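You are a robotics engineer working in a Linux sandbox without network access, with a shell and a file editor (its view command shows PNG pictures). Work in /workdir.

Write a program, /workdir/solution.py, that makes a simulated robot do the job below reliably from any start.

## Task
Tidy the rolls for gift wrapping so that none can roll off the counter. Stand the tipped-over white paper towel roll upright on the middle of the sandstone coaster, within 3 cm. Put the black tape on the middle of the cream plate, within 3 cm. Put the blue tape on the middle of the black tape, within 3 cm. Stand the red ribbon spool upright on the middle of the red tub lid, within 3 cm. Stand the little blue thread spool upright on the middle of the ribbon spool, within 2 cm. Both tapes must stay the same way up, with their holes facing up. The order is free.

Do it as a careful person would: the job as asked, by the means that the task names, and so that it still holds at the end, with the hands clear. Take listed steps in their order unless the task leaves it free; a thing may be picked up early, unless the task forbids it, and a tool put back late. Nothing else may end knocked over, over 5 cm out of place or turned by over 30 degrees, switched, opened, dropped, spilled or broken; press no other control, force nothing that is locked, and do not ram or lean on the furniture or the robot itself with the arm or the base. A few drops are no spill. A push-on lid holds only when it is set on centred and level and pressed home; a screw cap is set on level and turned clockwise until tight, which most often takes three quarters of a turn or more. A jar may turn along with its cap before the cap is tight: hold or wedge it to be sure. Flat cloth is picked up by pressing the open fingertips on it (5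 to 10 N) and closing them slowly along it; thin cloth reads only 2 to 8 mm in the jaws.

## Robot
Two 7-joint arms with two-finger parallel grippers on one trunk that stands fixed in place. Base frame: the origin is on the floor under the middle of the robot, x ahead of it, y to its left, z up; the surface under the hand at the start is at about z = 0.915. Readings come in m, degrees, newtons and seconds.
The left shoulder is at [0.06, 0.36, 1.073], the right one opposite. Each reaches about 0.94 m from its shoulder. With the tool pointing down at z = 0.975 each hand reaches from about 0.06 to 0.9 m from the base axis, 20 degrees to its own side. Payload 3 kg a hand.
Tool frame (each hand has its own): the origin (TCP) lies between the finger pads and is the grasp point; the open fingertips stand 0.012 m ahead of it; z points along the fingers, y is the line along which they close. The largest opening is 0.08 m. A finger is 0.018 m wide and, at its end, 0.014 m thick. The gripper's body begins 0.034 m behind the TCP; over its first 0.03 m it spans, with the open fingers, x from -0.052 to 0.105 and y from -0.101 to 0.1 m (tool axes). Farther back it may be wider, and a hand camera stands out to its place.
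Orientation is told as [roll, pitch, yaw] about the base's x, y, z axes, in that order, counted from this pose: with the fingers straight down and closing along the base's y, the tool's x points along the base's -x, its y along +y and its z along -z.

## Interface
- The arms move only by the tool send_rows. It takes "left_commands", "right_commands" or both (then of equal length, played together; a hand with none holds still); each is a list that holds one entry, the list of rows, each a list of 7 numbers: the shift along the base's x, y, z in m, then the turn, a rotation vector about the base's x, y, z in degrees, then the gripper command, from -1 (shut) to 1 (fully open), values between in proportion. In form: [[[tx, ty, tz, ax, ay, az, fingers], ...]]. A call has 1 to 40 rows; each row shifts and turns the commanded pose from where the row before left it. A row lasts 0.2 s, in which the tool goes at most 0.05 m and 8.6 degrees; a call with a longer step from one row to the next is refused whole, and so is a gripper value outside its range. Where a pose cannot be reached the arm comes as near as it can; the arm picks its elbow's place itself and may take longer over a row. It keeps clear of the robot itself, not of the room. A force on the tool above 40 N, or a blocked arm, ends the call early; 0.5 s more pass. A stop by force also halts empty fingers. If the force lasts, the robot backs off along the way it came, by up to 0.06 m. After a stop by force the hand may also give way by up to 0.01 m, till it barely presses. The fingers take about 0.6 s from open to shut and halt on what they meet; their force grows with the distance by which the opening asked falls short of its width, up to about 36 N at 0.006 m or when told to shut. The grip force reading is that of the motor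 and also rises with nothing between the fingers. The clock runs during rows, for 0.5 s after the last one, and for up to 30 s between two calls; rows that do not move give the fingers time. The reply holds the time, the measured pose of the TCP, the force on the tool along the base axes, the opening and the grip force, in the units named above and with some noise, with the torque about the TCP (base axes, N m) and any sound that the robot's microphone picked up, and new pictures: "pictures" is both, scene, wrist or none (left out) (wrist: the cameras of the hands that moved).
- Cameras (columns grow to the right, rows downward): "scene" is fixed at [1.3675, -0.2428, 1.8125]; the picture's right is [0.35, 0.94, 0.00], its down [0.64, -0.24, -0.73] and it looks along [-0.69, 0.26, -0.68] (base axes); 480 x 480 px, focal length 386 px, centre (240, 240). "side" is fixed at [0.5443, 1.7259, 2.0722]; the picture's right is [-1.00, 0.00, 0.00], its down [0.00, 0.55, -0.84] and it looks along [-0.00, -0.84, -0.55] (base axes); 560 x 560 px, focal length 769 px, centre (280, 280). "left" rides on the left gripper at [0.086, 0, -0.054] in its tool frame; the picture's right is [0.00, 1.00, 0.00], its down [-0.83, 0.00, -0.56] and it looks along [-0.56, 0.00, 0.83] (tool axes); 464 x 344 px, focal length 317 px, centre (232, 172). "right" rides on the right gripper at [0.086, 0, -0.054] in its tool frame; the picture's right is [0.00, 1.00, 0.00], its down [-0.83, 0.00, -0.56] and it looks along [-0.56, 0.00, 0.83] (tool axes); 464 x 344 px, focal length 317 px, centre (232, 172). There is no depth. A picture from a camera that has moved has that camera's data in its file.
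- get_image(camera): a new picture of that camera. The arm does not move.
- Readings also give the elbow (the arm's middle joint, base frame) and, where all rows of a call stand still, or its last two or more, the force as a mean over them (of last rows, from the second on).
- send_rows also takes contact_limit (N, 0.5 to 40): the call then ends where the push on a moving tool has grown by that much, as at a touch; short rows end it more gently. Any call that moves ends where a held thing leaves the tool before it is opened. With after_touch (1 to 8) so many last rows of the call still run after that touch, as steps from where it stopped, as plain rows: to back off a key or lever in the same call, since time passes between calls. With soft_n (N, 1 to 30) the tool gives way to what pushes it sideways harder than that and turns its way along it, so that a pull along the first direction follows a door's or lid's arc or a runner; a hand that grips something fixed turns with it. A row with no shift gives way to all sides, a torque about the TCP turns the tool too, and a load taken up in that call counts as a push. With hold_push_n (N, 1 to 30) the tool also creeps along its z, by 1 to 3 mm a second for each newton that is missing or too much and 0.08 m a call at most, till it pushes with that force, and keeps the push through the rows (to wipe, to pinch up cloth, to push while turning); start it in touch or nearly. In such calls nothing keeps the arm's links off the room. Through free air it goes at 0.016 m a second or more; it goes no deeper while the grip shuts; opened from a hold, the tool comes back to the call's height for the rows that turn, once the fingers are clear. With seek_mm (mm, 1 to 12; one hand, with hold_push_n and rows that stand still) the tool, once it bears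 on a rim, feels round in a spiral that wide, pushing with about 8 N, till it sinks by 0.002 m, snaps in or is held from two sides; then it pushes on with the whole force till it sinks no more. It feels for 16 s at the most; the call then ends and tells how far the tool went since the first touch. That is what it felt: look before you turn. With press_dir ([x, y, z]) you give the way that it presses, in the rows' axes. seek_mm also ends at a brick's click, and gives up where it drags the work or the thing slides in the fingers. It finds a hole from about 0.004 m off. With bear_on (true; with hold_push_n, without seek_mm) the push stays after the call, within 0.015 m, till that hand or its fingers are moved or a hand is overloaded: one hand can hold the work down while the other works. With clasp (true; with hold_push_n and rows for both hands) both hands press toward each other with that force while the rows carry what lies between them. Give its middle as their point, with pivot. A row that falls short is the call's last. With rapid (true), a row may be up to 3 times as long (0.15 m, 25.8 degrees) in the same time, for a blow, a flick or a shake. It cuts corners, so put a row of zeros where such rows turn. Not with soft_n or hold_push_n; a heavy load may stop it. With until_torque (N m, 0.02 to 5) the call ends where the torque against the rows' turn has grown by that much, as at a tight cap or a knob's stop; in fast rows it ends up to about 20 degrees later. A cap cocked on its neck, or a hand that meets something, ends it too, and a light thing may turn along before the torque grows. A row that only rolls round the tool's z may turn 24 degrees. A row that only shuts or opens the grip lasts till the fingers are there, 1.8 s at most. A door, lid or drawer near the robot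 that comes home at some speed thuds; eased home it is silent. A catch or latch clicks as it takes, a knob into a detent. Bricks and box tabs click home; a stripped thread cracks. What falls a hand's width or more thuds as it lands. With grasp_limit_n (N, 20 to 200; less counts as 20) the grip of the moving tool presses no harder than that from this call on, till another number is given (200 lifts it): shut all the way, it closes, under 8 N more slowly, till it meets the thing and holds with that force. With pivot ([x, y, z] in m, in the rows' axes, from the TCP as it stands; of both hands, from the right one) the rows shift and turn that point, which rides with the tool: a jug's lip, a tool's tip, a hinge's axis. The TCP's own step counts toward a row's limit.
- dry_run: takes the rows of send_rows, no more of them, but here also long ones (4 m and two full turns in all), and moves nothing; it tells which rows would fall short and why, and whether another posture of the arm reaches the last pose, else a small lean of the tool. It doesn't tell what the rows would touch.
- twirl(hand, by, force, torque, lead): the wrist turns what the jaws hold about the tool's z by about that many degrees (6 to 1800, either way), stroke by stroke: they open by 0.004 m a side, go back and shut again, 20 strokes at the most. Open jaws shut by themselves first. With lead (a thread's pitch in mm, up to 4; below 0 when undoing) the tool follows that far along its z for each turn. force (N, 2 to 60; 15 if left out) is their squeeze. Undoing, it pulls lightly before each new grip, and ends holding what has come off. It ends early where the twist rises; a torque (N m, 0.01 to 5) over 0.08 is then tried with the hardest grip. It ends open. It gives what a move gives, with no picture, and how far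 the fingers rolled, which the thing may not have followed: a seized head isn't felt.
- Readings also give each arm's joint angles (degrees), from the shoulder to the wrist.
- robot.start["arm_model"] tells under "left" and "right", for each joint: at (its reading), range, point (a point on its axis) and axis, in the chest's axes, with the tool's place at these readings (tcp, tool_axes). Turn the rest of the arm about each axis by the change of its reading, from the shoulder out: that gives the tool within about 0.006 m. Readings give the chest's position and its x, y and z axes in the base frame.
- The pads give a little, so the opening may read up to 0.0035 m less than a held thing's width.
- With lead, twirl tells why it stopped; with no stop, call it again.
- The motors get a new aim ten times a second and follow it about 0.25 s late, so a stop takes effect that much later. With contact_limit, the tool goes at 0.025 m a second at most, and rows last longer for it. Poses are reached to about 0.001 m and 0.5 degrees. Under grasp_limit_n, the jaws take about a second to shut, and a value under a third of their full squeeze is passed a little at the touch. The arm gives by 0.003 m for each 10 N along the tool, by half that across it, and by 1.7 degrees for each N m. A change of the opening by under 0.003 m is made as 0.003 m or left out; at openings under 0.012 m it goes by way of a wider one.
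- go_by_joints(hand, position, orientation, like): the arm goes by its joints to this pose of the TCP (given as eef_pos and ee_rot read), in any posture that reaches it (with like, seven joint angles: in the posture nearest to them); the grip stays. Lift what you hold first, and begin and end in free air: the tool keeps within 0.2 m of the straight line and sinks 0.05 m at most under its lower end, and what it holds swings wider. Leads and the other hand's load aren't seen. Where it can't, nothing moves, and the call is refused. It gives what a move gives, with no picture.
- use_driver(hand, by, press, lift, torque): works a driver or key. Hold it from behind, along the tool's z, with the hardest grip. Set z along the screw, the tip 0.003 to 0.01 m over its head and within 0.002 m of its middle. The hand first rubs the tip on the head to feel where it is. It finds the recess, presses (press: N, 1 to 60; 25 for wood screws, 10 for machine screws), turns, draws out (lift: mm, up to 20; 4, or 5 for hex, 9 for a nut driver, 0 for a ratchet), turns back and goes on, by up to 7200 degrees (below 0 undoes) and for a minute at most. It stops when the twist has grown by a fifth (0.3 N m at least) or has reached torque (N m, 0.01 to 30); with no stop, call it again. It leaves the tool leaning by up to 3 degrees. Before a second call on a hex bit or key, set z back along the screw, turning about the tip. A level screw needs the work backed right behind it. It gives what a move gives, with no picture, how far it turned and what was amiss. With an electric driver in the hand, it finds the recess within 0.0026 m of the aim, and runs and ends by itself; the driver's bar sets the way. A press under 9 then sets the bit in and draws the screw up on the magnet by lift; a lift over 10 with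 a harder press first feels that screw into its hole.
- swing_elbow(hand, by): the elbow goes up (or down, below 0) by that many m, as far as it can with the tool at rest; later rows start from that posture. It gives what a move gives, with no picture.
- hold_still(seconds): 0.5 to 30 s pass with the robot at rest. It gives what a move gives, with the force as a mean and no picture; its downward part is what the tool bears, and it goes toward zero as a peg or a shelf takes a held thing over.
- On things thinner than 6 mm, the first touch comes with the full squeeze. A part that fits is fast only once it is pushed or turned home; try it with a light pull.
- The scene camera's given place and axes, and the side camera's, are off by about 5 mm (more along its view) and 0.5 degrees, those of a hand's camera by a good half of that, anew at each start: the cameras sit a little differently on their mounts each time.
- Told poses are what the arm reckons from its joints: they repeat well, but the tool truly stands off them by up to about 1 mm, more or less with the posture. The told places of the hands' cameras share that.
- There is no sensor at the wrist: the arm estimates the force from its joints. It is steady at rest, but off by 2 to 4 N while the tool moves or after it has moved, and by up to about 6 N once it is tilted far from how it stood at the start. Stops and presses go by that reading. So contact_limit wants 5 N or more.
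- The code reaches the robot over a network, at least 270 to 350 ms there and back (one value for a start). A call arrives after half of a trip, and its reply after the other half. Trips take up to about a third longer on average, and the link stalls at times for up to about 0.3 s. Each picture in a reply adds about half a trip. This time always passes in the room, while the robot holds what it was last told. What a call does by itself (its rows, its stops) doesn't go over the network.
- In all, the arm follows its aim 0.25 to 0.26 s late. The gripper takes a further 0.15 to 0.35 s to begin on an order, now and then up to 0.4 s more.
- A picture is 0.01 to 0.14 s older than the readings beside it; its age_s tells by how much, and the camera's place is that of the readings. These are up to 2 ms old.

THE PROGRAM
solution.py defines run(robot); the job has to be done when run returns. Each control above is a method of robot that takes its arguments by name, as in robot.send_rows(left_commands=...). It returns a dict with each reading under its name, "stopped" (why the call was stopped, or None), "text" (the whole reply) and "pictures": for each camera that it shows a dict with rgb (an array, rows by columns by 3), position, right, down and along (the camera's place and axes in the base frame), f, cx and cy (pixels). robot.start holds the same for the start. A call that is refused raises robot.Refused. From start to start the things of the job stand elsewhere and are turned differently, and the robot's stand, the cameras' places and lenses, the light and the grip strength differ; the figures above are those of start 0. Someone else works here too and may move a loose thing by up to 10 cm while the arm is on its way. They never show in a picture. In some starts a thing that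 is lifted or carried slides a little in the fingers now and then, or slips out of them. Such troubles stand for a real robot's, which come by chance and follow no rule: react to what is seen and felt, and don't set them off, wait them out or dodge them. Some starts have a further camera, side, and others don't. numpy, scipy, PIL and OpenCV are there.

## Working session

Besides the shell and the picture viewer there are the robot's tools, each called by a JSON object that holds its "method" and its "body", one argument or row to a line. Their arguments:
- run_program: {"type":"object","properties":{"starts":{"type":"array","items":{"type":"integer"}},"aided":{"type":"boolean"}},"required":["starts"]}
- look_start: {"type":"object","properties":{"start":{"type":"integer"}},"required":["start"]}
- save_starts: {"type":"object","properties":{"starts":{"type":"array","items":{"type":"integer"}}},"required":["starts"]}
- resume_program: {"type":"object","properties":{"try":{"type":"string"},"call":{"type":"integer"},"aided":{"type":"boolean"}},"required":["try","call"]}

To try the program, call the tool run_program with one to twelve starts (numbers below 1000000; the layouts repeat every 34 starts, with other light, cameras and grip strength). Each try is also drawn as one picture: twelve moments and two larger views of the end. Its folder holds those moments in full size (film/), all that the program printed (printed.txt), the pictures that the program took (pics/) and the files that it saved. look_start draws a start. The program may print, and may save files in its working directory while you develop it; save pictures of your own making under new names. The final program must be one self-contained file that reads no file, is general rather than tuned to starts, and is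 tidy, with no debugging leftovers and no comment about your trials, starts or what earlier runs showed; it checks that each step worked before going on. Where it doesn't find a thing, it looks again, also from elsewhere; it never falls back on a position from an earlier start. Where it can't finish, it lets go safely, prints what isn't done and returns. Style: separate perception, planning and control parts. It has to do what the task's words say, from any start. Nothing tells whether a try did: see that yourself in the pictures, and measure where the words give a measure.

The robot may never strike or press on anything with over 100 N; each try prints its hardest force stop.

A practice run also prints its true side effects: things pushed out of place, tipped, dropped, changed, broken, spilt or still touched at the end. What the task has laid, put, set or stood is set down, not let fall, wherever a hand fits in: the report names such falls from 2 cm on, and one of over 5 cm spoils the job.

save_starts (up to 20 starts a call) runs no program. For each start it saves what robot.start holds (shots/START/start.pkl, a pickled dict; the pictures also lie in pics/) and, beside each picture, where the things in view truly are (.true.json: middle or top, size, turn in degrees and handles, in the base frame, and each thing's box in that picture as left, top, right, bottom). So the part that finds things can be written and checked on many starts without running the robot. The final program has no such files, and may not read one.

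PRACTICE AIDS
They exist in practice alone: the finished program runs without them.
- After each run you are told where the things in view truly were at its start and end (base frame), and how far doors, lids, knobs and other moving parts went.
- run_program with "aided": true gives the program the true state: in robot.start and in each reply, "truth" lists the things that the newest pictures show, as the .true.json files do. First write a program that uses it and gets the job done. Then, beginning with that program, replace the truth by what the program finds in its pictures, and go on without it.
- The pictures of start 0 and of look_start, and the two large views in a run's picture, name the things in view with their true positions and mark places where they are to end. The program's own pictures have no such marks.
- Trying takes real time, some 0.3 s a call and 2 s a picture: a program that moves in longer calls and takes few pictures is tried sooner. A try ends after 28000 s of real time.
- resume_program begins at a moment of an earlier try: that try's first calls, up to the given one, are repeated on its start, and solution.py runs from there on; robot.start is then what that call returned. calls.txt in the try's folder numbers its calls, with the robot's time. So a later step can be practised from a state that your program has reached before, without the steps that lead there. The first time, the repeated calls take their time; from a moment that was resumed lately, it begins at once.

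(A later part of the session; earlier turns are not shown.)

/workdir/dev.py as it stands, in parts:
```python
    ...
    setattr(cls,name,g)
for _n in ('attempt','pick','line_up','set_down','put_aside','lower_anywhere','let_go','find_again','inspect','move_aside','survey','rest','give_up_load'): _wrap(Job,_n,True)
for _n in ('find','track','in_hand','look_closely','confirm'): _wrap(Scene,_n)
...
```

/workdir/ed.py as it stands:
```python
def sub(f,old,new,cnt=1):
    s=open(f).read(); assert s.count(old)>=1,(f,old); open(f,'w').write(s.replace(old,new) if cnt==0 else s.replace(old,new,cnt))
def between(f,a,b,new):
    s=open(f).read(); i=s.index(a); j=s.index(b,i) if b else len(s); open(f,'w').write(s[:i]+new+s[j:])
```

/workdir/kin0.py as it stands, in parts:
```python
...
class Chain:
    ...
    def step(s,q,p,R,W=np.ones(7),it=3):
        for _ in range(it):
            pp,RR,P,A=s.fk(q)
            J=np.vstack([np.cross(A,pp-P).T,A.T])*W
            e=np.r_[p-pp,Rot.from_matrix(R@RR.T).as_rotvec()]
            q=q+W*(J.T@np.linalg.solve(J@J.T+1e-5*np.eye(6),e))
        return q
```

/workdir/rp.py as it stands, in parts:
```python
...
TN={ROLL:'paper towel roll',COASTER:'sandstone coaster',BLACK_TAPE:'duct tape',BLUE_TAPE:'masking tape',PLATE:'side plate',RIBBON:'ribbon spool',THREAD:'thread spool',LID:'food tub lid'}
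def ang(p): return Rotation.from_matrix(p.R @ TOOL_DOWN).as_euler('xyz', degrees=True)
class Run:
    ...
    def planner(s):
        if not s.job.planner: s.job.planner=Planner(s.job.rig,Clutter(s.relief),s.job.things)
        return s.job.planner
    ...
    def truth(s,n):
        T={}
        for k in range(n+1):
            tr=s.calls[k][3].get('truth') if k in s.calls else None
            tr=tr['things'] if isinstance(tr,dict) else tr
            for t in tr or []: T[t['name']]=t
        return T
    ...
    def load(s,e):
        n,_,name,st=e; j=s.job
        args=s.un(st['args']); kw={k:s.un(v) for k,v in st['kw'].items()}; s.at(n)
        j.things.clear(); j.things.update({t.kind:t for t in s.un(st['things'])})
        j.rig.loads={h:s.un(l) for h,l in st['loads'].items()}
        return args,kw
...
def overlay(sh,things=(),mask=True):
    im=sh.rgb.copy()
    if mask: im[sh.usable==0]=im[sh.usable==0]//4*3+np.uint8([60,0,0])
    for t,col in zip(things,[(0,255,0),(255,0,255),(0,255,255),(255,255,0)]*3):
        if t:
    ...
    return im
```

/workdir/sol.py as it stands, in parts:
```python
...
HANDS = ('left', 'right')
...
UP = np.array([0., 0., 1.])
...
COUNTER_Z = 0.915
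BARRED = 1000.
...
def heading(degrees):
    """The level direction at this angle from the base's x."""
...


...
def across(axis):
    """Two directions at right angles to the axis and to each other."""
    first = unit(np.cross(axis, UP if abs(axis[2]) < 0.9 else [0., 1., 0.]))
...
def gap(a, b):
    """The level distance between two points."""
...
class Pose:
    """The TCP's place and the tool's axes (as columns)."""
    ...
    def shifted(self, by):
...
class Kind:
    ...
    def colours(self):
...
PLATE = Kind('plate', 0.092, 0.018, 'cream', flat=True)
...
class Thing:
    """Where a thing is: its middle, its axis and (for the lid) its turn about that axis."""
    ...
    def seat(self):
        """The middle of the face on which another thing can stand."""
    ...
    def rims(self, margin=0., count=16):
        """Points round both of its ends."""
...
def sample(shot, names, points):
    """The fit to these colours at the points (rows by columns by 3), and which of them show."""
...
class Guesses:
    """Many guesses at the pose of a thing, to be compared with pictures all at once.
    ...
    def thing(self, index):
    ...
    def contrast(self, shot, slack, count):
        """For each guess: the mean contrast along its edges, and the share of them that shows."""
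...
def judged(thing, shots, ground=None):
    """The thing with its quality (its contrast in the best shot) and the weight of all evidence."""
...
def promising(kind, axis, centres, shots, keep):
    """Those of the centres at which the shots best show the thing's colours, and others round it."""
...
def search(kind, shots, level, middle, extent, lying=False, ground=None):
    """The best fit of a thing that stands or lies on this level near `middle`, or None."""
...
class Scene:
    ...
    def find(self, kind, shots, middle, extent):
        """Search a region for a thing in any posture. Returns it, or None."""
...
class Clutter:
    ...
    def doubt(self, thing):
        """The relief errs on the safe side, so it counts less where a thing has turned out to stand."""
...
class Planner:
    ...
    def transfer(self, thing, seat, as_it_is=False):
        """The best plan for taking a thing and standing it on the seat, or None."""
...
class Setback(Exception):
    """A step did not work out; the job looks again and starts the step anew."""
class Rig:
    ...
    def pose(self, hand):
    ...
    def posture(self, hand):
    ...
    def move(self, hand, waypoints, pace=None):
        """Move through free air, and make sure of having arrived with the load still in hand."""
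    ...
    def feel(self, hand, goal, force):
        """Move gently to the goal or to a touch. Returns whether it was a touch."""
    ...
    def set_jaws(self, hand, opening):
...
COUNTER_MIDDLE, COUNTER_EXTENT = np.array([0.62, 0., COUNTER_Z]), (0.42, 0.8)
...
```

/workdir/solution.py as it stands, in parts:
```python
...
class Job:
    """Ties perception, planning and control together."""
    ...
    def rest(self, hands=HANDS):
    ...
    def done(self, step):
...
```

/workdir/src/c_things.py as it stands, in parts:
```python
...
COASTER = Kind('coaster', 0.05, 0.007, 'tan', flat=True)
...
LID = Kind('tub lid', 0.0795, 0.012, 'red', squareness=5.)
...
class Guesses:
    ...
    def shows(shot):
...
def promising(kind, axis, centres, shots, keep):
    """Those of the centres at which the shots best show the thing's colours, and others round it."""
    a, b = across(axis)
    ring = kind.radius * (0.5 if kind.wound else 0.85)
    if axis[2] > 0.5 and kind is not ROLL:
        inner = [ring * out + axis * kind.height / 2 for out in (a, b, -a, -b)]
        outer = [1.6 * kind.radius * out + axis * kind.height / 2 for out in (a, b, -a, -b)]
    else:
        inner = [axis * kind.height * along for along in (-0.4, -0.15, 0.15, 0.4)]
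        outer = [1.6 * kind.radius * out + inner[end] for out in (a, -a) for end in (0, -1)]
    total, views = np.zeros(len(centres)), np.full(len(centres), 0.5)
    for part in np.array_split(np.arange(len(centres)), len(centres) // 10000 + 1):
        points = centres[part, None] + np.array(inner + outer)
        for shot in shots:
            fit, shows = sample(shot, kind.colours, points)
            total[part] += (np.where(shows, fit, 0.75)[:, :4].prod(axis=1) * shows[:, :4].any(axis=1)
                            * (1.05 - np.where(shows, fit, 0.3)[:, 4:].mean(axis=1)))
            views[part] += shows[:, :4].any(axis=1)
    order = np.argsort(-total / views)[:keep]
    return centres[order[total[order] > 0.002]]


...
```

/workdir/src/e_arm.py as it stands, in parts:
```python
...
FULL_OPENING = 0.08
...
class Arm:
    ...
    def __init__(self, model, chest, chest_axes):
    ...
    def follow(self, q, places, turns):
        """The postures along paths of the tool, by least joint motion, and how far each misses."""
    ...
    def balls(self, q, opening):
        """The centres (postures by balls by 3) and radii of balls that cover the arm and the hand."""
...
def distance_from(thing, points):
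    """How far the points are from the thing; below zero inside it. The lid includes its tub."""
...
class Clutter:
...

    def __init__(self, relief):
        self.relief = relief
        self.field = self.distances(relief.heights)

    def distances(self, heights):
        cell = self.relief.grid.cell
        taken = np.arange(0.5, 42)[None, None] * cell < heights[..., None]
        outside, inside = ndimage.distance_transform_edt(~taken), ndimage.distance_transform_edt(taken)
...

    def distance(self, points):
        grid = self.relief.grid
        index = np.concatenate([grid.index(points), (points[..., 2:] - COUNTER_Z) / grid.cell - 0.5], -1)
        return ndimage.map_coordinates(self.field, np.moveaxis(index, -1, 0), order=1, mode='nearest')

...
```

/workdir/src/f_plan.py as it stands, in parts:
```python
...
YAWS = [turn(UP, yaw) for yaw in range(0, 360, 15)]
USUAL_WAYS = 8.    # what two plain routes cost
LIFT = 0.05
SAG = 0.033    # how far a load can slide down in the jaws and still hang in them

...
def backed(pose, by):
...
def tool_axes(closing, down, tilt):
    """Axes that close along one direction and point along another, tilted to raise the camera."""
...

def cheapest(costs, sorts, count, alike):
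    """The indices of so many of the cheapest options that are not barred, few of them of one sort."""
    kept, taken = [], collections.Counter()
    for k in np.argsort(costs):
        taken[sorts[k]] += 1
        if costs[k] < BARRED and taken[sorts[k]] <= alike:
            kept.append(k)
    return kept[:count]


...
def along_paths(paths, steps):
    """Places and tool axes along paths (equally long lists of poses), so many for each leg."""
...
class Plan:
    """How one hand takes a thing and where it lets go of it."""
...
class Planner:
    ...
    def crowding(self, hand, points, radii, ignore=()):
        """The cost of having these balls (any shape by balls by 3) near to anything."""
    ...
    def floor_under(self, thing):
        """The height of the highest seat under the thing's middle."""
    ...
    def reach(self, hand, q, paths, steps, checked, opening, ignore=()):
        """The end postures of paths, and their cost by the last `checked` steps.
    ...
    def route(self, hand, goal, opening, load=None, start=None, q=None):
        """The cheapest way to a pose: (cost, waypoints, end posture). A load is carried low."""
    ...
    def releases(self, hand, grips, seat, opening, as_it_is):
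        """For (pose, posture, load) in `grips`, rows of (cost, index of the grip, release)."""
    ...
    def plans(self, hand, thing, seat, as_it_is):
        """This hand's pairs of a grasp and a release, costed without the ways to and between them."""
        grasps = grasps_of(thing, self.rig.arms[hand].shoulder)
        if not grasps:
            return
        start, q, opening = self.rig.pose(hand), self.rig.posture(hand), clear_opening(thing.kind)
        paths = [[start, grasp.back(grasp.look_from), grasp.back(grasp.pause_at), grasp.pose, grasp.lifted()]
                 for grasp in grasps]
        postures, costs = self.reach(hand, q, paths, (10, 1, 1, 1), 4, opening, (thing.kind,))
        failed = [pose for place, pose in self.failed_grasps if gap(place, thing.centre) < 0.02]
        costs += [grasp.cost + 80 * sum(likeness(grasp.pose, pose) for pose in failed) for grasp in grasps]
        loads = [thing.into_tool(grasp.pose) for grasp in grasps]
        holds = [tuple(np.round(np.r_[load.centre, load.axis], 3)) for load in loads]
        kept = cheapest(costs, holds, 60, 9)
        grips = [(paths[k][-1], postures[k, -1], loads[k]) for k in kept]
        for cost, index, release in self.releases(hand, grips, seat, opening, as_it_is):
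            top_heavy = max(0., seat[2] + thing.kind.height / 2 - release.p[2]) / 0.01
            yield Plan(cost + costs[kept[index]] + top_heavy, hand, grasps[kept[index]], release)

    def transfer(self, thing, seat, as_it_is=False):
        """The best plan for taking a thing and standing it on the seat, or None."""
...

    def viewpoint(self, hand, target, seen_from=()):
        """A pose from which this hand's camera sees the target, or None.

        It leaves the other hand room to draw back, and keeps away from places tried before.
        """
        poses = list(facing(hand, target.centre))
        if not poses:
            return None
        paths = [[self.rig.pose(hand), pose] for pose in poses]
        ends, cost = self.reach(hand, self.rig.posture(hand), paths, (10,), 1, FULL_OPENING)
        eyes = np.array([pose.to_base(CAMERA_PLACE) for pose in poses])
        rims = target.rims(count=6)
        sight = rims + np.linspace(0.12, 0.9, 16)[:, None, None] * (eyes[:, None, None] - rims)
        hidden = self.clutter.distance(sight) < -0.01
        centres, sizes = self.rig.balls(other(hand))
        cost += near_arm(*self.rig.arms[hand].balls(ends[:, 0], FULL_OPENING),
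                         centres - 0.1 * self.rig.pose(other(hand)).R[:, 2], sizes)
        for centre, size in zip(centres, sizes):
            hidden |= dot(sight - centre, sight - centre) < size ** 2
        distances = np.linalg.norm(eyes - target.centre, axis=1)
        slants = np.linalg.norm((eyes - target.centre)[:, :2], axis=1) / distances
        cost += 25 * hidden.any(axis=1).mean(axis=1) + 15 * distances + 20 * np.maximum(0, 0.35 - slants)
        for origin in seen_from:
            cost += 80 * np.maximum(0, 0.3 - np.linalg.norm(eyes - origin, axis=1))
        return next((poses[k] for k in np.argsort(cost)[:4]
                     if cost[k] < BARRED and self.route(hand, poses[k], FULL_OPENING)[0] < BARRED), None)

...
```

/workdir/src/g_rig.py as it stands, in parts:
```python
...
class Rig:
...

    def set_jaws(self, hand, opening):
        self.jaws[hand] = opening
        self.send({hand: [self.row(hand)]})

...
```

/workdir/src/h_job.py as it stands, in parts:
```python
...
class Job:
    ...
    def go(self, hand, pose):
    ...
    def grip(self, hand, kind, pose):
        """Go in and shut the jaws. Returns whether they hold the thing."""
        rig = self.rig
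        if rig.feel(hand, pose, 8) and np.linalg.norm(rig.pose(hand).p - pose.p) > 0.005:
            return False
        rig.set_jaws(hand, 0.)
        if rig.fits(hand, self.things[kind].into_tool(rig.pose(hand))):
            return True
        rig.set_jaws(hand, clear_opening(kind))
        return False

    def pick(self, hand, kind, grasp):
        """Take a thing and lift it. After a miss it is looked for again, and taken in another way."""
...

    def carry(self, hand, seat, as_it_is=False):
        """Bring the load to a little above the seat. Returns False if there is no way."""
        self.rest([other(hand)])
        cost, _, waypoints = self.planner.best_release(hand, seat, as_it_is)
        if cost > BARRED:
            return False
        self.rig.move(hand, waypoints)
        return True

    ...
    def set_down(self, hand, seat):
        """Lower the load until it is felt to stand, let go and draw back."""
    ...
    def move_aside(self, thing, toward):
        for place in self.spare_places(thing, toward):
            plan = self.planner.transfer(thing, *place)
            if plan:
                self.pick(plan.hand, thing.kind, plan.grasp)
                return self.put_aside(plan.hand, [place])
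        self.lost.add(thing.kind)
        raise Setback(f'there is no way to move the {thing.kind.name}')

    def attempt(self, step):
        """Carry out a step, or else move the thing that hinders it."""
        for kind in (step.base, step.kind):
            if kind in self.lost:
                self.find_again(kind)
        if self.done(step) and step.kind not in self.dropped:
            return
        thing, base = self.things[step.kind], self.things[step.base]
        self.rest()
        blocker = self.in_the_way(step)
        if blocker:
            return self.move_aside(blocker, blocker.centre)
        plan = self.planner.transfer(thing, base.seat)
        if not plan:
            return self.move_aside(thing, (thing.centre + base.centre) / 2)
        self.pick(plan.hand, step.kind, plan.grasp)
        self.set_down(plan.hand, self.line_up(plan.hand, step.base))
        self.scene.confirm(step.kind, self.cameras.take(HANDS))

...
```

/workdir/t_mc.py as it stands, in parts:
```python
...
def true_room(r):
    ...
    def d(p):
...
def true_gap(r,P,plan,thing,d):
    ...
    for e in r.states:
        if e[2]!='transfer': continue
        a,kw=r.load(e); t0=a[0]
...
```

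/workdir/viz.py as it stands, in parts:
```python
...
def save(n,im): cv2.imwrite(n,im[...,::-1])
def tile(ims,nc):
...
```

```bash
cd /workdir && cat o0.txt o1.txt | awk '{print $(NF-2), $0}' | sort -n | tail -12 | cut -d' ' -f2-; cat > /tmp/t.py <<'E'
import sys; sys.path.insert(0,'/workdir')
from t_mc import *
r=Run('013',122); d=true_room(r); P=r.planner(); F=P.clutter.field.copy()
e=[e for e in r.states if e[2]=='transfer' and e[0]>66][0]
a,kw=r.load(e); t0=a[0]
for off in ([0,0,0],[.01,0,0],[.02,0,0],[.02,.03,0],[.035,.03,0],[-.03,-.005,0]):
    t=replace(t0,centre=t0.centre+off); r.job.things[t.kind]=t; P.clutter.field=F
    print(off,'gap',d(t.rims()).min().round(3),d(t.rims()*[1,1,0]+UP).min().round(3))
    for k in range(4):
        plan=P.transfer(t,a[1])
        print('  ',k,plan and (round(plan.cost),plan.hand,plan.grasp.pose.p,ang(plan.grasp.pose),round(1000*true_gap(r,P,plan,t,d))))
        P.clutter.doubt(t)
E
python /tmp/t.py
```

```text
013_start116 paper towel roll [ 0.733 -0.462] gap 11 doubts 0 cost 24 true 89
012_start69 paper towel roll [ 0.732 -0.464] gap 10 doubts 0 cost 25 true 89
012_start73 paper towel roll [ 0.785 -0.553] gap 10 doubts 0 cost 25 true 44
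012_start42 paper towel roll [ 0.784 -0.463] gap 12 doubts 0 cost 26 true 57
013_start123 paper towel roll [ 0.854 -0.492] gap 26 doubts 0 cost 27 true 32
013_start128 paper towel roll [ 0.838 -0.448] gap 12 doubts 0 cost 27 true 46
012_start57 paper towel roll [ 0.892 -0.476] gap 11 doubts 0 cost 29 true 34
013_start128 paper towel roll [ 0.849 -0.472] gap 28 doubts 0 cost 31 true 53
012_start43 paper towel roll [ 0.782 -0.567] gap 11 doubts 0 cost 34 true 36
013_start122 blue tape [0.647 0.079] gap 13 doubts 0 cost 66 true 30
013_start124 paper towel roll [ 0.844 -0.472] gap 12 doubts 0 cost 66 true 34
012_start73 blue tape [0.648 0.11 ] gap 24 doubts 0 cost 122 true 11
[0, 0, 0] gap 0.02 -0.005
   0 None
   1 (128, 'left', array([0.674, 0.083, 0.932]), array([  0., -15., -70.]), -4)
   2 (97, 'left', array([0.674, 0.115, 0.932]), array([   0.,    0., -110.]), -9)
   3 (61, 'left', array([0.695, 0.139, 0.932]), array([ 0.,  0., 30.]), 5)
[0.01, 0, 0] gap 0.011 -0.014
   0 None
   1 (160, 'left', array([0.684, 0.083, 0.932]), array([  0., -15., -70.]), -13)
   2 (99, 'left', array([0.684, 0.115, 0.932]), array([   0.,    0., -110.]), -17)
   3 (73, 'left', array([0.705, 0.139, 0.932]), array([ 0.,  0., 30.]), -5)
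[0.02, 0, 0] gap 0.002 -0.023
   0 None
   1 (195, 'left', array([0.694, 0.083, 0.932]), array([  0., -15., -70.]), -21)
   2 (127, 'left', array([0.694, 0.115, 0.932]), array([   0.,    0., -110.]), -26)
   3 (102, 'left', array([0.715, 0.139, 0.932]), array([ 0.,  0., 30.]), -15)
[0.02, 0.03, 0] gap 0.002 -0.023
   0 (178, 'left', array([0.73 , 0.174, 0.932]), array([  0., -15.,  10.]), -4)
   1 (122, 'left', array([0.73 , 0.174, 0.932]), array([  0., -15.,  10.]), -4)
   2 (90, 'left', array([0.715, 0.169, 0.932]), array([ 0.,  0., 30.]), -15)
   3 (57, 'left', array([0.694, 0.145, 0.932]), array([   0.,    0., -110.]), -26)
[0.035, 0.03, 0] gap -0.011 -0.037
   0 None
   1 (179, 'left', array([0.745, 0.174, 0.932]), array([  0., -15.,  10.]), -18)
   2 (98, 'left', array([0.709, 0.113, 0.932]), array([  0., -15., -70.]), -35)
   3 (65, 'left', array([0.709, 0.113, 0.932]), array([  0., -15., -70.]), -35)
[-0.03, -0.005, 0] gap 0.021 0.021
   0 (125, 'left', array([0.641, 0.094, 0.932]), array([  0., -15., -90.]), 19)
   1 (91, 'left', array([0.711, 0.134, 0.932]), array([  0., -15., -30.]), 4)
   2 (78, 'left', array([0.711, 0.134, 0.932]), array([  0., -15., -30.]), 4)
   3 (48, 'left', array([0.68 , 0.139, 0.932]), array([ 0.,  0., 10.]), 8)
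```

```bash
cd /workdir && cat > /tmp/e.py <<'E'
import sys; sys.path.insert(0,'/workdir')
from ed import *
f='src/e_arm.py'
between(f,"    def __init__(self, relief):","    def distance(self",'''    def __init__(self, relief):
        self.relief, cell = relief, relief.grid.cell
        taken = np.arange(0.5, 42)[None, None] * cell < relief.heights[..., None]
        outside, inside = ndimage.distance_transform_edt(~taken), ndimage.distance_transform_edt(taken)
        self.field = ((outside - inside + taken - 0.5) * cell).astype(np.float32)

''')
f='src/f_plan.py'
sub(f,"LIFT = 0.05\n","TIGHT = 55.        # what a grasp costs that may brush against something\nLIFT = 0.05\n")
sub(f,"USUAL_WAYS = 8.    # what","USUAL_WAYS = 8.    # what")
sub(f,"SAG = 0.033    # how","SAG = 0.033        # how")
sub(f,"def cheapest(",'''def hooks_of(tape):
    """Paths on which the shut fingers dip into a tape's hole, draw it along the counter and leave it."""
    paths = []
    for angle, side, tilt in itertools.product(range(0, 360, 15), (-1, 1), (-22, 0, 30, 42)):
        ray = heading(angle)
        R = tool_axes(side * np.cross(UP, ray), -UP, tilt)
        inside = Pose(tape.seat + ray * (tape.kind.core - 0.022) + 0.005 * R[:, 2], R)
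        if R[:, 2] @ ray < 0.01:
            out = inside.shifted(0.08 * ray)
            paths.append([backed(inside, 0.06), inside, out, backed(out, 0.06)])
    return paths


def cheapest(''')
sub(f,"""        for cost, index, release in self.releases(hand, grips, seat, opening, as_it_is):
            top_heavy = max(0., seat[2] + thing.kind.height / 2 - release.p[2]) / 0.01
            yield Plan(cost + costs[kept[index]] + top_heavy, hand, grasps[kept[index]], release)
""","""        for cost, index, release in self.releases(hand, grips, seat, opening, as_it_is):
            grasp = replace(grasps[kept[index]], cost=costs[kept[index]])
            top_heavy = max(0., seat[2] + thing.kind.height / 2 - release.p[2]) / 0.01
            yield Plan(cost + grasp.cost + top_heavy, hand, grasp, release)
""")
sub(f,"    def viewpoint(self",'''    def way_out(self, tape):
        """The best hand and path for drawing a tape out of a corner, or None."""
        if not tape.kind.core or tape.lean > 10 or self.floor_under(tape) > COUNTER_Z:
            return None
        paths, options = hooks_of(tape), []
        rims = np.array([tape.rims() + path[2].p - path[1].p + 0.015 * UP for path in paths])
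        for hand in HANDS:
            _, costs = self.reach(hand, self.rig.posture(hand), [[self.rig.pose(hand)] + path for path in paths],
                                  (10, 1, 2, 1), 5, 0., (tape.kind,))
            costs += 2 * self.crowding(hand, rims, 0., (tape.kind,))
            costs += BARRED * (rims[..., 0].min(axis=1) < self.clutter.relief.front)
            options.append((costs.min(), hand, paths[np.argmin(costs)]))
        cost, hand, path = min(options, key=lambda option: option[0])
        return (hand, path) if cost < 2 * TIGHT else None

    def viewpoint(self''')
f='src/h_job.py'
sub(f,"    def carry(self",'''    def draw_out(self, thing):
        """Hook a tape by its hole and draw it into the open. Returns False if there is no way."""
        way = self.planner.way_out(thing)
        if not way:
            return False
        rig, (hand, (above, inside, out, _)) = self.rig, way
        rig.jaws[hand] = 0.
        self.go(hand, above)
        self.lost.add(thing.kind)
        if not rig.feel(hand, inside, 6):
            rig.feel(hand, out, 10)
        rig.move(hand, [backed(rig.pose(hand), 0.06)], rig.CAREFUL)
        rig.set_jaws(hand, FULL_OPENING)
        return True

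    def carry(self''')
sub(f,"""        self.lost.add(thing.kind)
        raise Setback(f'there is no way to move the {thing.kind.name}')
""","""        self.lost.add(thing.kind)
        if not self.draw_out(thing):
            raise Setback(f'there is no way to move the {thing.kind.name}')
""")
sub(f,"""        self.pick(plan.hand, step.kind, plan.grasp)
        self.set_down(""","""        if plan.grasp.cost > TIGHT and self.draw_out(thing):
            return
        self.pick(plan.hand, step.kind, plan.grasp)
        self.set_down(""")
sub('dev.py',"'rest','give_up_load')","'rest','give_up_load','draw_out')")
E
python /tmp/e.py; sh build.sh dev; cat > /tmp/t.py <<'E'
import sys; sys.path.insert(0,'/workdir')
from t_mc import *
import time
r=Run('013',122); d=true_room(r); P=r.planner()
e=[e for e in r.states if e[2]=='transfer' and e[0]>66][0]
a,kw=r.load(e); t0=a[0]
for off in ([0,0,0],[.01,0,0],[.02,0,0],[.02,.03,0],[.035,.03,0],[-.03,-.005,0],[-.07,-.02,0],[0,.05,0],[-.16,-.04,0],[0.02,-0.3,0]):
    t=replace(t0,centre=t0.centre+off); r.job.things[t.kind]=t
    plan=P.transfer(t,a[1]); t1=time.time(); w=P.way_out(t); t1=time.time()-t1
    print(off,'gap',d(t.rims()).min().round(3),d(t.rims()*[1,1,0]+UP).min().round(3),plan and (round(plan.grasp.cost),round(1000*true_gap(r,P,plan,t,d))),'%.1f'%t1)
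    if w:
        hand,path=w; arm=r.job.rig.arms[hand]; c,_,q=P.route(hand,path[0],FULL_OPENING)
        qs=arm.follow(q[None],*along_paths([path],(3,4,3)))[0][0]; cc,rad=arm.balls(qs,0.)
        t2=replace(t,centre=t.centre+0.87*(path[2].p-path[1].p)); r.job.things[t.kind]=t2; p2=P.transfer(t2,a[1])
        print('    ',hand,path[1].p,ang(path[1]),path[2].p-path[1].p,'route %.0f true %.0f'%(c,1000*(d(cc)-rad).min()),'own %.0f'%(1000*(distance_from(t,cc[2,4:])-rad[4:]).min()),'then',p2 and round(p2.grasp.cost))
E
python /tmp/t.py
```

```text
[0, 0, 0] gap 0.02 -0.005 None 0.1
     left [0.707 0.11  0.936] [  0.  42. 135.] [-0.057  0.057  0.   ] route 3 true 11 own 12 then 2
[0.01, 0, 0] gap 0.011 -0.014 None 0.1
     left [0.717 0.11  0.936] [  0.  42. 135.] [-0.057  0.057  0.   ] route 5 true 1 own 12 then 2
[0.02, 0, 0] gap 0.002 -0.023 None 0.1
[0.02, 0.03, 0] gap 0.002 -0.023 (93, -4) 0.1
     left [0.723 0.137 0.935] [  0. -22. -30.] [-0.069  0.04   0.   ] route 40 true -1 own 24 then 1
[0.035, 0.03, 0] gap -0.011 -0.037 None 0.1
[-0.03, -0.005, 0] gap 0.021 0.021 (74, 19) 0.1
     right [0.677 0.105 0.936] [  0.  42. 135.] [-0.057  0.057  0.   ] route 4 true 34 own 12 then 1
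[-0.07, -0.02, 0] gap 0.013 0.013 (54, 30) 0.1
     left [0.643 0.095 0.935] [  0. -22. -75.] [-0.021  0.077  0.   ] route 5 true 26 own 24 then 1
[0, 0.05, 0] gap 0.02 -0.005 (12, 16) 0.1
     left [0.703 0.157 0.935] [  0. -22. -30.] [-0.069  0.04   0.   ] route 3 true 23 own 24 then 1
[-0.16, -0.04, 0] gap 0.025 0.025 (7, 35) 0.1
     left [0.562 0.074 0.936] [-0. 42. 75.] [0.021 0.077 0.   ] route 2 true 47 own 12 then 1
[0.02, -0.3, 0] gap 0.013 -0.012 (87, 24) 0.1
     right [ 0.73  -0.216  0.936] [   0.   30. -120.] [-0.04  -0.069  0.   ] route 3 true 18 own 17 then 2
```

```bash
cd /workdir && sed -n 60,75p runs/013_start122/calls.txt | cut -c1-150; awk 'length>110 {print FILENAME":"FNR": "$0}' src/*.py; cat >> solution.py <<'E'
_att=Job.attempt; _HOOKED=set()
def _a(self,step):
    if step.kind.core and step.kind not in _HOOKED and not self.done(step):
        _HOOKED.add(step.kind); self.rest()
        if self.draw_out(self.things[step.kind]): return
    if not step.kind.core: raise SystemExit
    _att(self,step)
Job.attempt=_a
E
```

```text
60 117.3 s send_rows
61 117.6 s get_image
62 118.1 s get_image
63 120.0 s send_rows
64 123.2 s send_rows
65 123.5 s get_image
66 126.8 s send_rows
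67 127.1 s get_image
68 130.7 s send_rows
69 131.8 s swing_elbow
70 135.5 s send_rows
71 135.9 s get_image
72 139.2 s send_rows
73 139.6 s get_image
74 143.2 s send_rows
75 144.3 s swing_elbow
src/f_plan.py:363:             _, costs = self.reach(hand, self.rig.posture(hand), [[self.rig.pose(hand)] + path for path in paths],
```

```bash
cd /workdir && sed -i 's/if not step.kind.core: raise SystemExit/if not step.kind.core: return/' solution.py && tail -8 solution.py
```

```text
_att=Job.attempt; _HOOKED=set()
def _a(self,step):
    if step.kind.core and step.kind not in _HOOKED and not self.done(step):
        _HOOKED.add(step.kind); self.rest()
        if self.draw_out(self.things[step.kind]): return
    if not step.kind.core: return
    _att(self,step)
Job.attempt=_a
```

{"method": "resume_program", "body": {
  "try": "013_start122",
  "call": 67,
  "aided": true
}}

```text
start 122: the program ran to its end; ended at 438 s after 206 calls; force stops 0; side effects: none; picture: runs/014_start122/film.png
truly, at the start (base frame, m): paper towel roll middle [0.869, -0.478, 0.951], turned 76.0 degrees; sandstone coaster middle [0.57, -0.199, 0.918], turned -52.0 degrees; duct tape middle [0.48, -0.424, 0.939], turned -90.0 degrees; side plate middle [0.449, 0.041, 0.924], turned -69.0 degrees; masking tape middle [0.668, 0.13, 0.927], turned 6.0 degrees; ribbon spool middle [0.636, 0.397, 0.935], turned -71.0 degrees; food tub lid middle [0.826, 0.425, 1.013], turned 11.0 degrees; thread spool middle [0.424, 0.419, 0.931], turned -104.0 degrees; gift box lid middle [0.692, -0.041, 1.174], turned -72.0 degrees; pink gift box middle [0.692, -0.041, 1.118], turned -72.0 degrees; ribbed tumbler middle [0.65, -0.488, 0.989], turned -14.0 degrees; gift box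 lid middle [0.688, -0.045, 1.038], turned -81.0 degrees; pink gift box middle [0.688, -0.045, 0.981], turned -81.0 degrees; balloons pack middle [0.87, 0.17, 1.024], turned -100.0 degrees; cake candles pack middle [0.856, -0.09, 1.008], turned -84.0 degrees; treat bags pack middle [0.905, -0.12, 1.02], turned -76.0 degrees
truly, at the end (base frame, m): paper towel roll middle [0.869, -0.478, 0.951], turned 76.0 degrees; sandstone coaster middle [0.57, -0.199, 0.918], turned -52.0 degrees; duct tape middle [0.448, 0.043, 0.946], turned -30.0 degrees; side plate middle [0.449, 0.041, 0.924], turned -69.0 degrees; masking tape middle [0.718, 0.098, 0.927], turned 2.0 degrees; ribbon spool middle [0.636, 0.397, 0.935], turned -71.0 degrees; food tub lid middle [0.826, 0.425, 1.013], turned 11.0 degrees; thread spool middle [0.424, 0.419, 0.931], turned -104.0 degrees
228 s: the plate is nowhere to be seen
264 s: the plate is nowhere to be seen
297 s: the plate is nowhere to be seen
331 s: the plate is nowhere to be seen
365 s: the plate is nowhere to be seen
402 s: the plate is nowhere to be seen
438 s: the plate is nowhere to be seen
NOT done: the black tape upright on the middle of the plate
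NOT done: the blue tape upright on the middle of the black tape
NOT done: the ribbon spool upright on the middle of the tub lid
NOT done: the thread spool upright on the middle of the ribbon spool
NOT done: the paper towel roll upright on the middle of the coaster
```

{"method": "run_program", "body": {
  "starts": [122,116,119],
  "aided": true
}}

```text
start 122: the program ran to its end; ended at 221 s after 114 calls; force stops 0; side effects: none; picture: runs/015_start122/film.png
truly, at the start (base frame, m): paper towel roll middle [0.869, -0.478, 0.951], turned 76.0 degrees; sandstone coaster middle [0.57, -0.199, 0.918], turned -52.0 degrees; duct tape middle [0.48, -0.424, 0.939], turned -90.0 degrees; side plate middle [0.449, 0.041, 0.924], turned -69.0 degrees; masking tape middle [0.668, 0.13, 0.927], turned 6.0 degrees; ribbon spool middle [0.636, 0.397, 0.935], turned -71.0 degrees; food tub lid middle [0.826, 0.425, 1.013], turned 11.0 degrees; thread spool middle [0.424, 0.419, 0.931], turned -104.0 degrees; gift box lid middle [0.692, -0.041, 1.174], turned -72.0 degrees; pink gift box middle [0.692, -0.041, 1.118], turned -72.0 degrees; ribbed tumbler middle [0.65, -0.488, 0.989], turned -14.0 degrees; gift box lid middle [0.688, -0.045, 1.038], turned -81.0 degrees; pink gift box middle [0.688, -0.045, 0.981], turned -81.0 degrees; balloons pack middle [0.87, 0.17, 1.024], turned -100.0 degrees; cake candles pack middle [0.856, -0.09, 1.008], turned -84.0 degrees; treat bags pack middle [0.905, -0.12, 1.02], turned -76.0 degrees
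truly, at the end (base frame, m): paper towel roll middle [0.869, -0.478, 0.951], turned 76.0 degrees; sandstone coaster middle [0.57, -0.199, 0.918], turned -52.0 degrees; duct tape middle [0.448, 0.043, 0.946], turned -14.0 degrees; side plate middle [0.449, 0.041, 0.924], turned -69.0 degrees; masking tape middle [0.449, 0.045, 0.982], turned -4.0 degrees; ribbon spool middle [0.636, 0.397, 0.935], turned -71.0 degrees; food tub lid middle [0.826, 0.425, 1.013], turned 11.0 degrees; thread spool middle [0.424, 0.419, 0.931], turned -104.0 degrees
Done: the black tape upright on the middle of the plate
Done: the blue tape upright on the middle of the black tape
NOT done: the ribbon spool upright on the middle of the tub lid
NOT done: the thread spool upright on the middle of the ribbon spool
NOT done: the paper towel roll upright on the middle of the coaster

start 116: the program ran to its end; ended at 239 s after 117 calls; force stops 0; side effects: none; picture: runs/015_start116/film.png
truly, at the start (base frame, m): paper towel roll middle [0.769, -0.378, 0.951], turned 76.0 degrees; sandstone coaster middle [0.501, -0.181, 0.918], turned -78.0 degrees; duct tape middle [0.325, -0.151, 0.939], turned 109.0 degrees; side plate middle [0.337, 0.111, 0.924], turned -74.0 degrees; masking tape middle [0.493, 0.324, 0.927], turned 180.0 degrees; ribbon spool middle [0.517, 0.459, 0.935], turned -122.0 degrees; food tub lid middle [0.769, 0.54, 1.013], turned 125.0 degrees; thread spool middle [0.32, 0.618, 0.931], turned -9.0 degrees; gift box lid middle [0.592, 0.059, 1.174], turned -72.0 degrees; pink gift box middle [0.592, 0.059, 1.118], turned -72.0 degrees; gift box lid middle [0.588, 0.055, 1.038], turned -81.0 degrees; pink gift box middle [0.588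, 0.055, 0.981], turned -81.0 degrees; cake candles pack middle [0.756, 0.01, 1.008], turned -84.0 degrees; treat bags pack middle [0.805, -0.02, 1.02], turned -76.0 degrees; ribbed tumbler middle [0.55, -0.388, 0.989], turned -14.0 degrees; streamers pack middle [0.807, 0.141, 1.036], turned -90.0 degrees
truly, at the end (base frame, m): paper towel roll middle [0.769, -0.378, 0.951], turned 76.0 degrees; sandstone coaster middle [0.501, -0.181, 0.918], turned -78.0 degrees; duct tape middle [0.337, 0.11, 0.946], turned 169.0 degrees; side plate middle [0.337, 0.111, 0.924], turned -74.0 degrees; masking tape middle [0.339, 0.11, 0.982], turned 153.0 degrees; ribbon spool middle [0.517, 0.459, 0.935], turned -122.0 degrees; food tub lid middle [0.769, 0.54, 1.013], turned 125.0 degrees; thread spool middle [0.32, 0.618, 0.931], turned -9.0 degrees; ribbed tumbler middle [0.305, -0.685, 1.001], turned -47.0 degrees; ribbed tumbler middle [0.55, -0.388, 0.989], turned -14.0 degrees; tall glass middle [0.44, -0.755, 0.994], turned -90.0 degrees
truly, parts that move: outlet reset button slides from 0 (shut) to 4 (open) mm: 0 at the start, 0 to 0 on the way, 0 at the end
Done: the black tape upright on the middle of the plate
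Done: the blue tape upright on the middle of the black tape
NOT done: the ribbon spool upright on the middle of the tub lid
NOT done: the thread spool upright on the middle of the ribbon spool
NOT done: the paper towel roll upright on the middle of the coaster

start 119: the program ran to its end; ended at 229 s after 115 calls; force stops 0; side effects: none; picture: runs/015_start119/film.png
truly, at the start (base frame, m): paper towel roll middle [0.919, -0.428, 0.951], turned 76.0 degrees; sandstone coaster middle [0.554, -0.336, 0.918], turned -63.0 degrees; duct tape middle [0.6, -0.16, 0.939], turned 80.0 degrees; side plate middle [0.499, 0.084, 0.924], turned -109.0 degrees; masking tape middle [0.731, 0.317, 0.927], turned 180.0 degrees; ribbon spool middle [0.439, 0.487, 0.935], turned -172.0 degrees; food tub lid middle [0.837, 0.504, 1.013], turned 41.0 degrees; thread spool middle [0.604, 0.414, 0.931], turned 27.0 degrees; gift box lid middle [0.742, 0.009, 1.174], turned -72.0 degrees; pink gift box middle [0.742, 0.009, 1.118], turned -72.0 degrees; gift box lid middle [0.738, 0.005, 1.038], turned -81.0 degrees; pink gift box middle [0.738, 0.005, 0.981], turned -81.0 degrees; ribbed tumbler middle [0.7, -0.438, 0.989], turned -14.0 degrees; food tub middle [0.837, 0.504, 0.961], turned 41.0 degrees
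truly, at the end (base frame, m): paper towel roll middle [0.919, -0.428, 0.951], turned 76.0 degrees; sandstone coaster middle [0.554, -0.336, 0.918], turned -63.0 degrees; duct tape middle [0.499, 0.084, 0.945], turned 123.0 degrees; side plate middle [0.499, 0.084, 0.924], turned -109.0 degrees; masking tape middle [0.501, 0.081, 0.982], turned 154.0 degrees; ribbon spool middle [0.439, 0.487, 0.935], turned -172.0 degrees; food tub lid middle [0.837, 0.504, 1.013], turned 41.0 degrees; thread spool middle [0.604, 0.414, 0.931], turned 27.0 degrees; ribbed tumbler middle [0.455, -0.735, 1.001], turned -47.0 degrees
Done: the black tape upright on the middle of the plate
Done: the blue tape upright on the middle of the black tape
NOT done: the ribbon spool upright on the middle of the tub lid
NOT done: the thread spool upright on the middle of the ribbon spool
NOT done: the paper towel roll upright on the middle of the coaster
```

```bash
cd /workdir && grep -A8 draw_out runs/015_start122/log.txt | cut -c1-170 | head -20; grep -v "^ *[0-9.]*   #" runs/014_start122/log.txt | head -14 | cut -c1-170; cat > /tmp/t.py <<'E'
import sys; sys.path.insert(0,'/workdir')
from rp import *
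r=Run('014',122)
e=[e for e in r.states if e[2]=='find'][0]
a,kw=r.load(e); shots=a[1]
t=Thing(PLATE,np.array([.449,.041,.924])); print(judged(t,shots))
print([np.round(np.ravel(Guesses(PLATE,t.centre[None],UP).contrast(s,.003,48)),2).tolist() for s in shots])
print(promising(PLATE,UP,t.centre[None],shots,5))
f=search(PLATE,shots,COUNTER_Z,COUNTER_MIDDLE,COUNTER_EXTENT); print(f)
a,b=across(UP)
for s in shots: 
    fit,sh=sample(s,('cream',),(t.centre+UP*.009+.85*.092*np.array([a,b,-a,-b]))[None]); print(fit,sh) if sh.any() else 0
E
python /tmp/t.py
```

```text
  34.2 draw_out <black tape (478 -423 939) l0 b0 q0.74 w2.19 err(-2 1 0) t0>
  53.3   #28 send r 14 (478 -367 1004) (0 42 90) q (8 -10 6 143 -44 67 -50) F (0 -1 2) w 0.0/30 
  57.6   #29 send r 16 (479 -406 960) (0 42 90) q (5 -6 3 146 -50 59 -48) F (-1 -2 1) w 0.0/30 stopped in row 16 (right hand): the force on the tool changed by as mu
  59.4   #30 send r 5 (479 -366 1005) (0 42 90) q (8 -10 6 143 -44 67 -51) F (0 -1 1) w 0.0/30 
  61.1   #31 send r 1 (479 -366 1005) (0 42 90) q (8 -10 6 143 -43 66 -51) F (-0 -0 1) w 79.9/0 
  61.1 attempt black tape
  61.1 find_again black tape
  61.1   viewpoint right black tape -> <(435 -498 1287)(0 13 60)> 0.2s
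  63.8   #32 send r 8 (435 -498 1287) (-0 13 60) q (0 -25 -10 112 -17 98 -71) F (-1 0 -0) w 79.9/0 
--
 131.4 draw_out <blue tape (667 131 928) l0 b0 q1.00 w4.76 err(-1 1 0) t0>
 135.7   #68 send l 16 (638 158 991) (0 -22 -45) q (12 9 7 126 19 27 -43) F (1 -1 -2) w 0.0/28 
 139.7   #69 send l 16 (656 142 935) (0 -22 -45) q (12 18 8 122 20 20 -43) F (-1 0 1) w 0.0/28 
 144.7   #70 send l 21 (600 200 935) (0 -22 -45) q (6 9 11 136 29 18 -54) F (1 1 3) w 0.0/28 
 146.4   #71 send l 4 (583 216 990) (0 -22 -45) q (5 -1 10 138 26 25 -52) F (-1 1 1) w 0.0/27 
 148.2   #72 send l 1 (583 215 990) (0 -22 -45) q (5 -1 10 138 26 25 -52) F (-1 1 0) w 79.9/0 
 148.2 attempt blue tape
 148.2 find_again blue tape
 148.2   viewpoint left blue tape -> <(552 146 1280)(19 22 -76)> 0.2s
 127.1 survey
 161.9   find plate [le3 ri4 le6 ri7] -> None 0.2s
 161.9   find coaster [le3 ri4 le6 ri7] -> <coaster (568 -198 918) l0 b0 q0.93 w4.79 err(-2 1 0) t0> 0.1s
 161.9   find tub lid [le3 ri4 le6 ri7] -> <tub lid (826 425 1012) l0 b0 q0.90 w3.47 err(0 0 -1) t0> 0.3s
 161.9   find black tape [le3 ri4 le6 ri7] -> <black tape (447 41 939) l0 b0 q0.78 w1.86 err(-1 -3 -7) t0> 0.2s
 161.9   find blue tape [le3 ri4 le6 ri7] -> <blue tape (717 99 928) l0 b0 q0.99 w3.17 err(-1 1 0) t0> 0.2s
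 161.9   find ribbon spool [le3 ri4 le6 ri7] -> <ribbon spool (635 398 935) l0 b0 q0.93 w3.73 err(-1 1 0) t0> 2.1s
 161.9   find thread spool [le3 ri4 le6 ri7] -> <thread spool (423 420 931) l0 b0 q0.86 w2.52 err(-1 1 0) t0> 6.8s
 161.9   find paper towel roll [le3 ri4 le6 ri7] -> <paper towel roll (867 -477 950) l90 b166 q0.92 w2.59 err(-2 1 -1) t90> 3.7s
 161.9 draw_out <black tape (447 41 939) l0 b0 q0.78 w1.86 err(-1 -3 -7) t0>
 188.1 attempt black tape
 188.1 find_again plate
 228.4   find plate [le34 ri35 le37 ri38] -> None 0.2s
 228.4 SETBACK in find_again the plate is nowhere to be seen
Thing(kind=Kind(name='plate', radius=0.092, height=0.018, colour='cream', core=0.0, wound=None, wound_radius=0.0, squareness=2.0, flat=True), centre=array([0.449, 0.041, 0.924]), axis=array([0., 0., 1.]), spin=0.0, quality=0.8116557637563612, weight=3.2579569016113736)
[[0.79, 1.0], [0.79, 1.0], [0.0, 0.0], [0.0, 0.0], [0.0, 0.0], [0.0, 0.0], [0.0, 0.0], [0.0, 0.0], [0.0, 0.0], [0.0, 0.0], [0.61, 1.0], [0.66, 0.9], [0.81, 0.75], [0.7, 0.73]]
[[0.449 0.041 0.924]]
Thing(kind=Kind(name='plate', radius=0.092, height=0.018, colour='cream', core=0.0, wound=None, wound_radius=0.0, squareness=2.0, flat=True), centre=array([ 0.883, -0.093,  0.924]), axis=array([0., 0., 1.]), spin=0.0, quality=0.6804705538358653, weight=0.18727007101083765)
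[[0.941 0.741 0.835 0.239]] [[ True  True  True  True]]
[[0.851 0.573 0.984 0.   ]] [[ True  True  True  True]]
[[1.    0.    0.996 0.192]] [[ True  True  True  True]]
[[1.    0.482 1.    0.   ]] [[ True  True  True  True]]
[[0.714 0.855 0.863 0.412]] [[False  True  True  True]]
[[1.    0.706 1.    0.   ]] [[ True  True  True  True]]
```

```bash
cd /workdir && grep -h -A3 draw_out runs/015_start1*/log.txt | grep "#" | cut -c1-140; cat > /tmp/e.py <<'E'
import sys; sys.path.insert(0,'/workdir')
from ed import *
f='src/c_things.py'
sub(f,'''    """Those of the centres at which the shots best show the thing's colours, and others round it."""
''','''    """Those of the centres at which the shots best show the thing's colours, and others round it.

    One side of a flat thing may be hidden by what stands on it.
    """
''')
sub(f,"""            total[part] += (np.where(shows, fit, 0.75)[:, :4].prod(axis=1) * shows[:, :4].any(axis=1)
""","""            inside = np.sort(np.where(shows, fit, 0.75)[:, :4], axis=1)[:, int(kind.flat):]
            total[part] += (inside.prod(axis=1) * shows[:, :4].any(axis=1)
""")
f='src/f_plan.py'
sub(f,"(-22, 0, 30, 42)","(-22, 0, 25, 38)")
between(f,"            _, costs = self.reach(hand, self.rig.posture(hand), [[self.rig.pose(hand)] + path","            costs += 2 * self.crowding",'''            whole = [[self.rig.pose(hand)] + path for path in paths]
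            _, costs = self.reach(hand, self.rig.posture(hand), whole, (10, 1, 2, 1), 5, 0., (tape.kind,))
''')
f='src/g_rig.py'
sub(f,"    def set_jaws(self",'''    def ease_in(self, hand, goal):
        """Move gently to the goal. Returns False if something is in the way."""
        return not self.feel(hand, goal, 8) or np.linalg.norm(self.pose(hand).p - goal.p) < 0.005

    def set_jaws(self''')
f='src/h_job.py'
sub(f,"        if rig.feel(hand, pose, 8) and np.linalg.norm(rig.pose(hand).p - pose.p) > 0.005:\n","        if not rig.ease_in(hand, pose):\n")
sub(f,"        if not rig.feel(hand, inside, 6):\n","        if rig.ease_in(hand, inside):\n")
E
python /tmp/e.py; sh build.sh dev; cat > /tmp/t2.py <<'E'
import sys; sys.path.insert(0,'/workdir')
from rp import *
bad=0;n=0
for d in sorted(glob.glob('runs/009_*')+glob.glob('runs/01[234]_*'))[int(sys.argv[1])::2]:
    run,st=d[5:].split('_start'); r=Run(run,int(st))
    e=[e for e in r.states if e[2]=='find'][0]; a,kw=r.load(e); T=r.truth(e[0])
    for k in (PLATE,COASTER,LID):
        t=r.job.scene.find(k,*a[1:]); n+=1
        if not t or gap(t.centre,T[TN[k]]['centre'])>0.007: print(d,k.name,t and t.centre)
print(n)
E
python /tmp/t2.py 0 & python /tmp/t2.py 1; wait
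```

```text
  59.4   #28 send r 16 (326 -96 1002) (-0 42 90) q (35 -3 21 133 -21 87 -26) F (-1 0 2) w 0.0/22 
  63.3   #29 send r 15 (327 -135 960) (0 42 90) q (33 -4 19 142 -23 78 -26) F (-2 0 2) w 0.0/22 
  65.6   #30 send r 20 (327 -113 960) (0 42 90) q (34 -1 20 138 -23 80 -24) F (-1 0 1) w 0.0/21 stopped in row 8 (right hand): the force on 
 145.3   #69 send r 24 (456 313 992) (0 -22 15) q (36 46 38 76 -51 59 71) F (-0 -1 1) w 0.0/34 
 149.2   #70 send r 15 (475 320 935) (0 -22 15) q (38 53 36 71 -54 56 72) F (-1 -2 2) w 0.0/34 
 154.0   #71 send r 20 (400 299 936) (0 -22 15) q (36 43 37 89 -54 52 81) F (3 -0 4) w 0.0/34 
  53.9   #28 send r 14 (584 -170 1018) (0 -0 30) q (11 5 9 121 -1 54 -10) F (-1 -0 0) w 0.0/26 
  58.1   #29 send r 16 (585 -170 958) (0 -0 30) q (12 10 8 124 -2 46 -9) F (-0 0 0) w 0.0/25 
  63.1   #30 send r 21 (515 -210 958) (-0 0 30) q (10 -2 8 140 0 43 -12) F (1 0 2) w 0.0/25 
 139.3   #69 send l 14 (713 321 994) (0 0 -15) q (-1 22 5 99 -2 58 -10) F (0 -0 1) w 0.0/25 
 143.1   #70 send l 15 (712 324 937) (-0 -0 -15) q (-1 26 5 103 -2 51 -11) F (1 -1 0) w 0.0/25 
 147.9   #71 send l 20 (636 344 934) (0 0 -15) q (-3 15 4 121 -2 44 -12) F (1 1 1) w 0.0/25 
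  53.3   #28 send r 14 (478 -367 1004) (0 42 90) q (8 -10 6 143 -44 67 -50) F (0 -1 2) w 0.0/30 
  57.6   #29 send r 16 (479 -406 960) (0 42 90) q (5 -6 3 146 -50 59 -48) F (-1 -2 1) w 0.0/30 stopped in row 16 (right hand): the force on 
  59.4   #30 send r 5 (479 -366 1005) (0 42 90) q (8 -10 6 143 -44 67 -51) F (0 -1 1) w 0.0/30 
 135.7   #68 send l 16 (638 158 991) (0 -22 -45) q (12 9 7 126 19 27 -43) F (1 -1 -2) w 0.0/28 
 139.7   #69 send l 16 (656 142 935) (0 -22 -45) q (12 18 8 122 20 20 -43) F (-1 0 1) w 0.0/28 
 144.7   #70 send l 21 (600 200 935) (0 -22 -45) q (6 9 11 136 29 18 -54) F (1 1 3) w 0.0/28 
54
runs/012_start69 coaster None
57
```

```bash
cd /workdir && grep "find coaster" runs/012_start69/log.txt; cat > /tmp/t3.py <<'E'
import sys; sys.path.insert(0,'/workdir')
from rp import *
import sol
r=Run('012',69)
e=[e for e in r.states if e[2]=='find'][0]; a,kw=r.load(e); T=r.truth(e[0]); shots=a[1]
c=np.array(T[TN[COASTER]]['centre'])
print(judged(Thing(COASTER,c),shots))
x,y=np.meshgrid(np.arange(.2,1.04,.01),np.arange(-.8,.8,.01)); C=np.c_[x.ravel(),y.ravel(),x.ravel()*0+.9185]
k=promising(COASTER,UP,C,shots,5000); print(len(k),np.where(np.linalg.norm(k-c,axis=1)<.008),k[:5])
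print(search(COASTER,shots,COUNTER_Z,COUNTER_MIDDLE,COUNTER_EXTENT))
a_,b=across(UP)
ims=[]
for s in shots: 
    fit,sh=sample(s,('tan',),(c+UP*.0035+.85*.05*np.array([a_,b,-a_,-b]))[None])
    if sh.any(): print(fit,sh); ims+=[overlay(s,[Thing(COASTER,c)]),np.dstack([s.colours['tan']]*3)]
save('v.png',tile(ims[:6],2))
E
python /tmp/t3.py
```

```text
  36.3   find coaster [le3 ri4 le6 ri7] -> <coaster (721 -219 918) l0 b0 q0.60 w1.95 err(0 -1 0) t0> 0.2s
Thing(kind=Kind(name='coaster', radius=0.05, height=0.007, colour='tan', core=0.0, wound=None, wound_radius=0.0, squareness=2.0, flat=True), centre=array([ 0.721, -0.218,  0.918]), axis=array([0., 0., 1.]), spin=0.0, quality=0.4541666413102897, weight=1.1843791504740548)
5000 (array([1434]),) [[ 0.21  -0.16   0.918]
 [ 0.21   0.53   0.918]
 [ 0.22   0.18   0.918]
 [ 0.21   0.16   0.918]
 [ 0.22   0.17   0.918]]
Thing(kind=Kind(name='coaster', radius=0.05, height=0.007, colour='tan', core=0.0, wound=None, wound_radius=0.0, squareness=2.0, flat=True), centre=array([0.604, 0.037, 0.918]), axis=array([0., 0., 1.]), spin=0.0, quality=0.3360294430980601, weight=0.04632357517017943)
[[0.514 0.631 0.243 0.882]] [[ True  True  True  True]]
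[[0.518 0.235 0.231 0.043]] [[ True  True  True  True]]
[[0.561 0.247 0.529 0.925]] [[ True  True  True  True]]
[[1.    0.627 0.757 0.263]] [[ True  True  True  True]]
[[0. 0. 0. 0.]] [[ True False False  True]]
[[0.702 0.914 0.067 0.671]] [[ True  True  True  True]]
```

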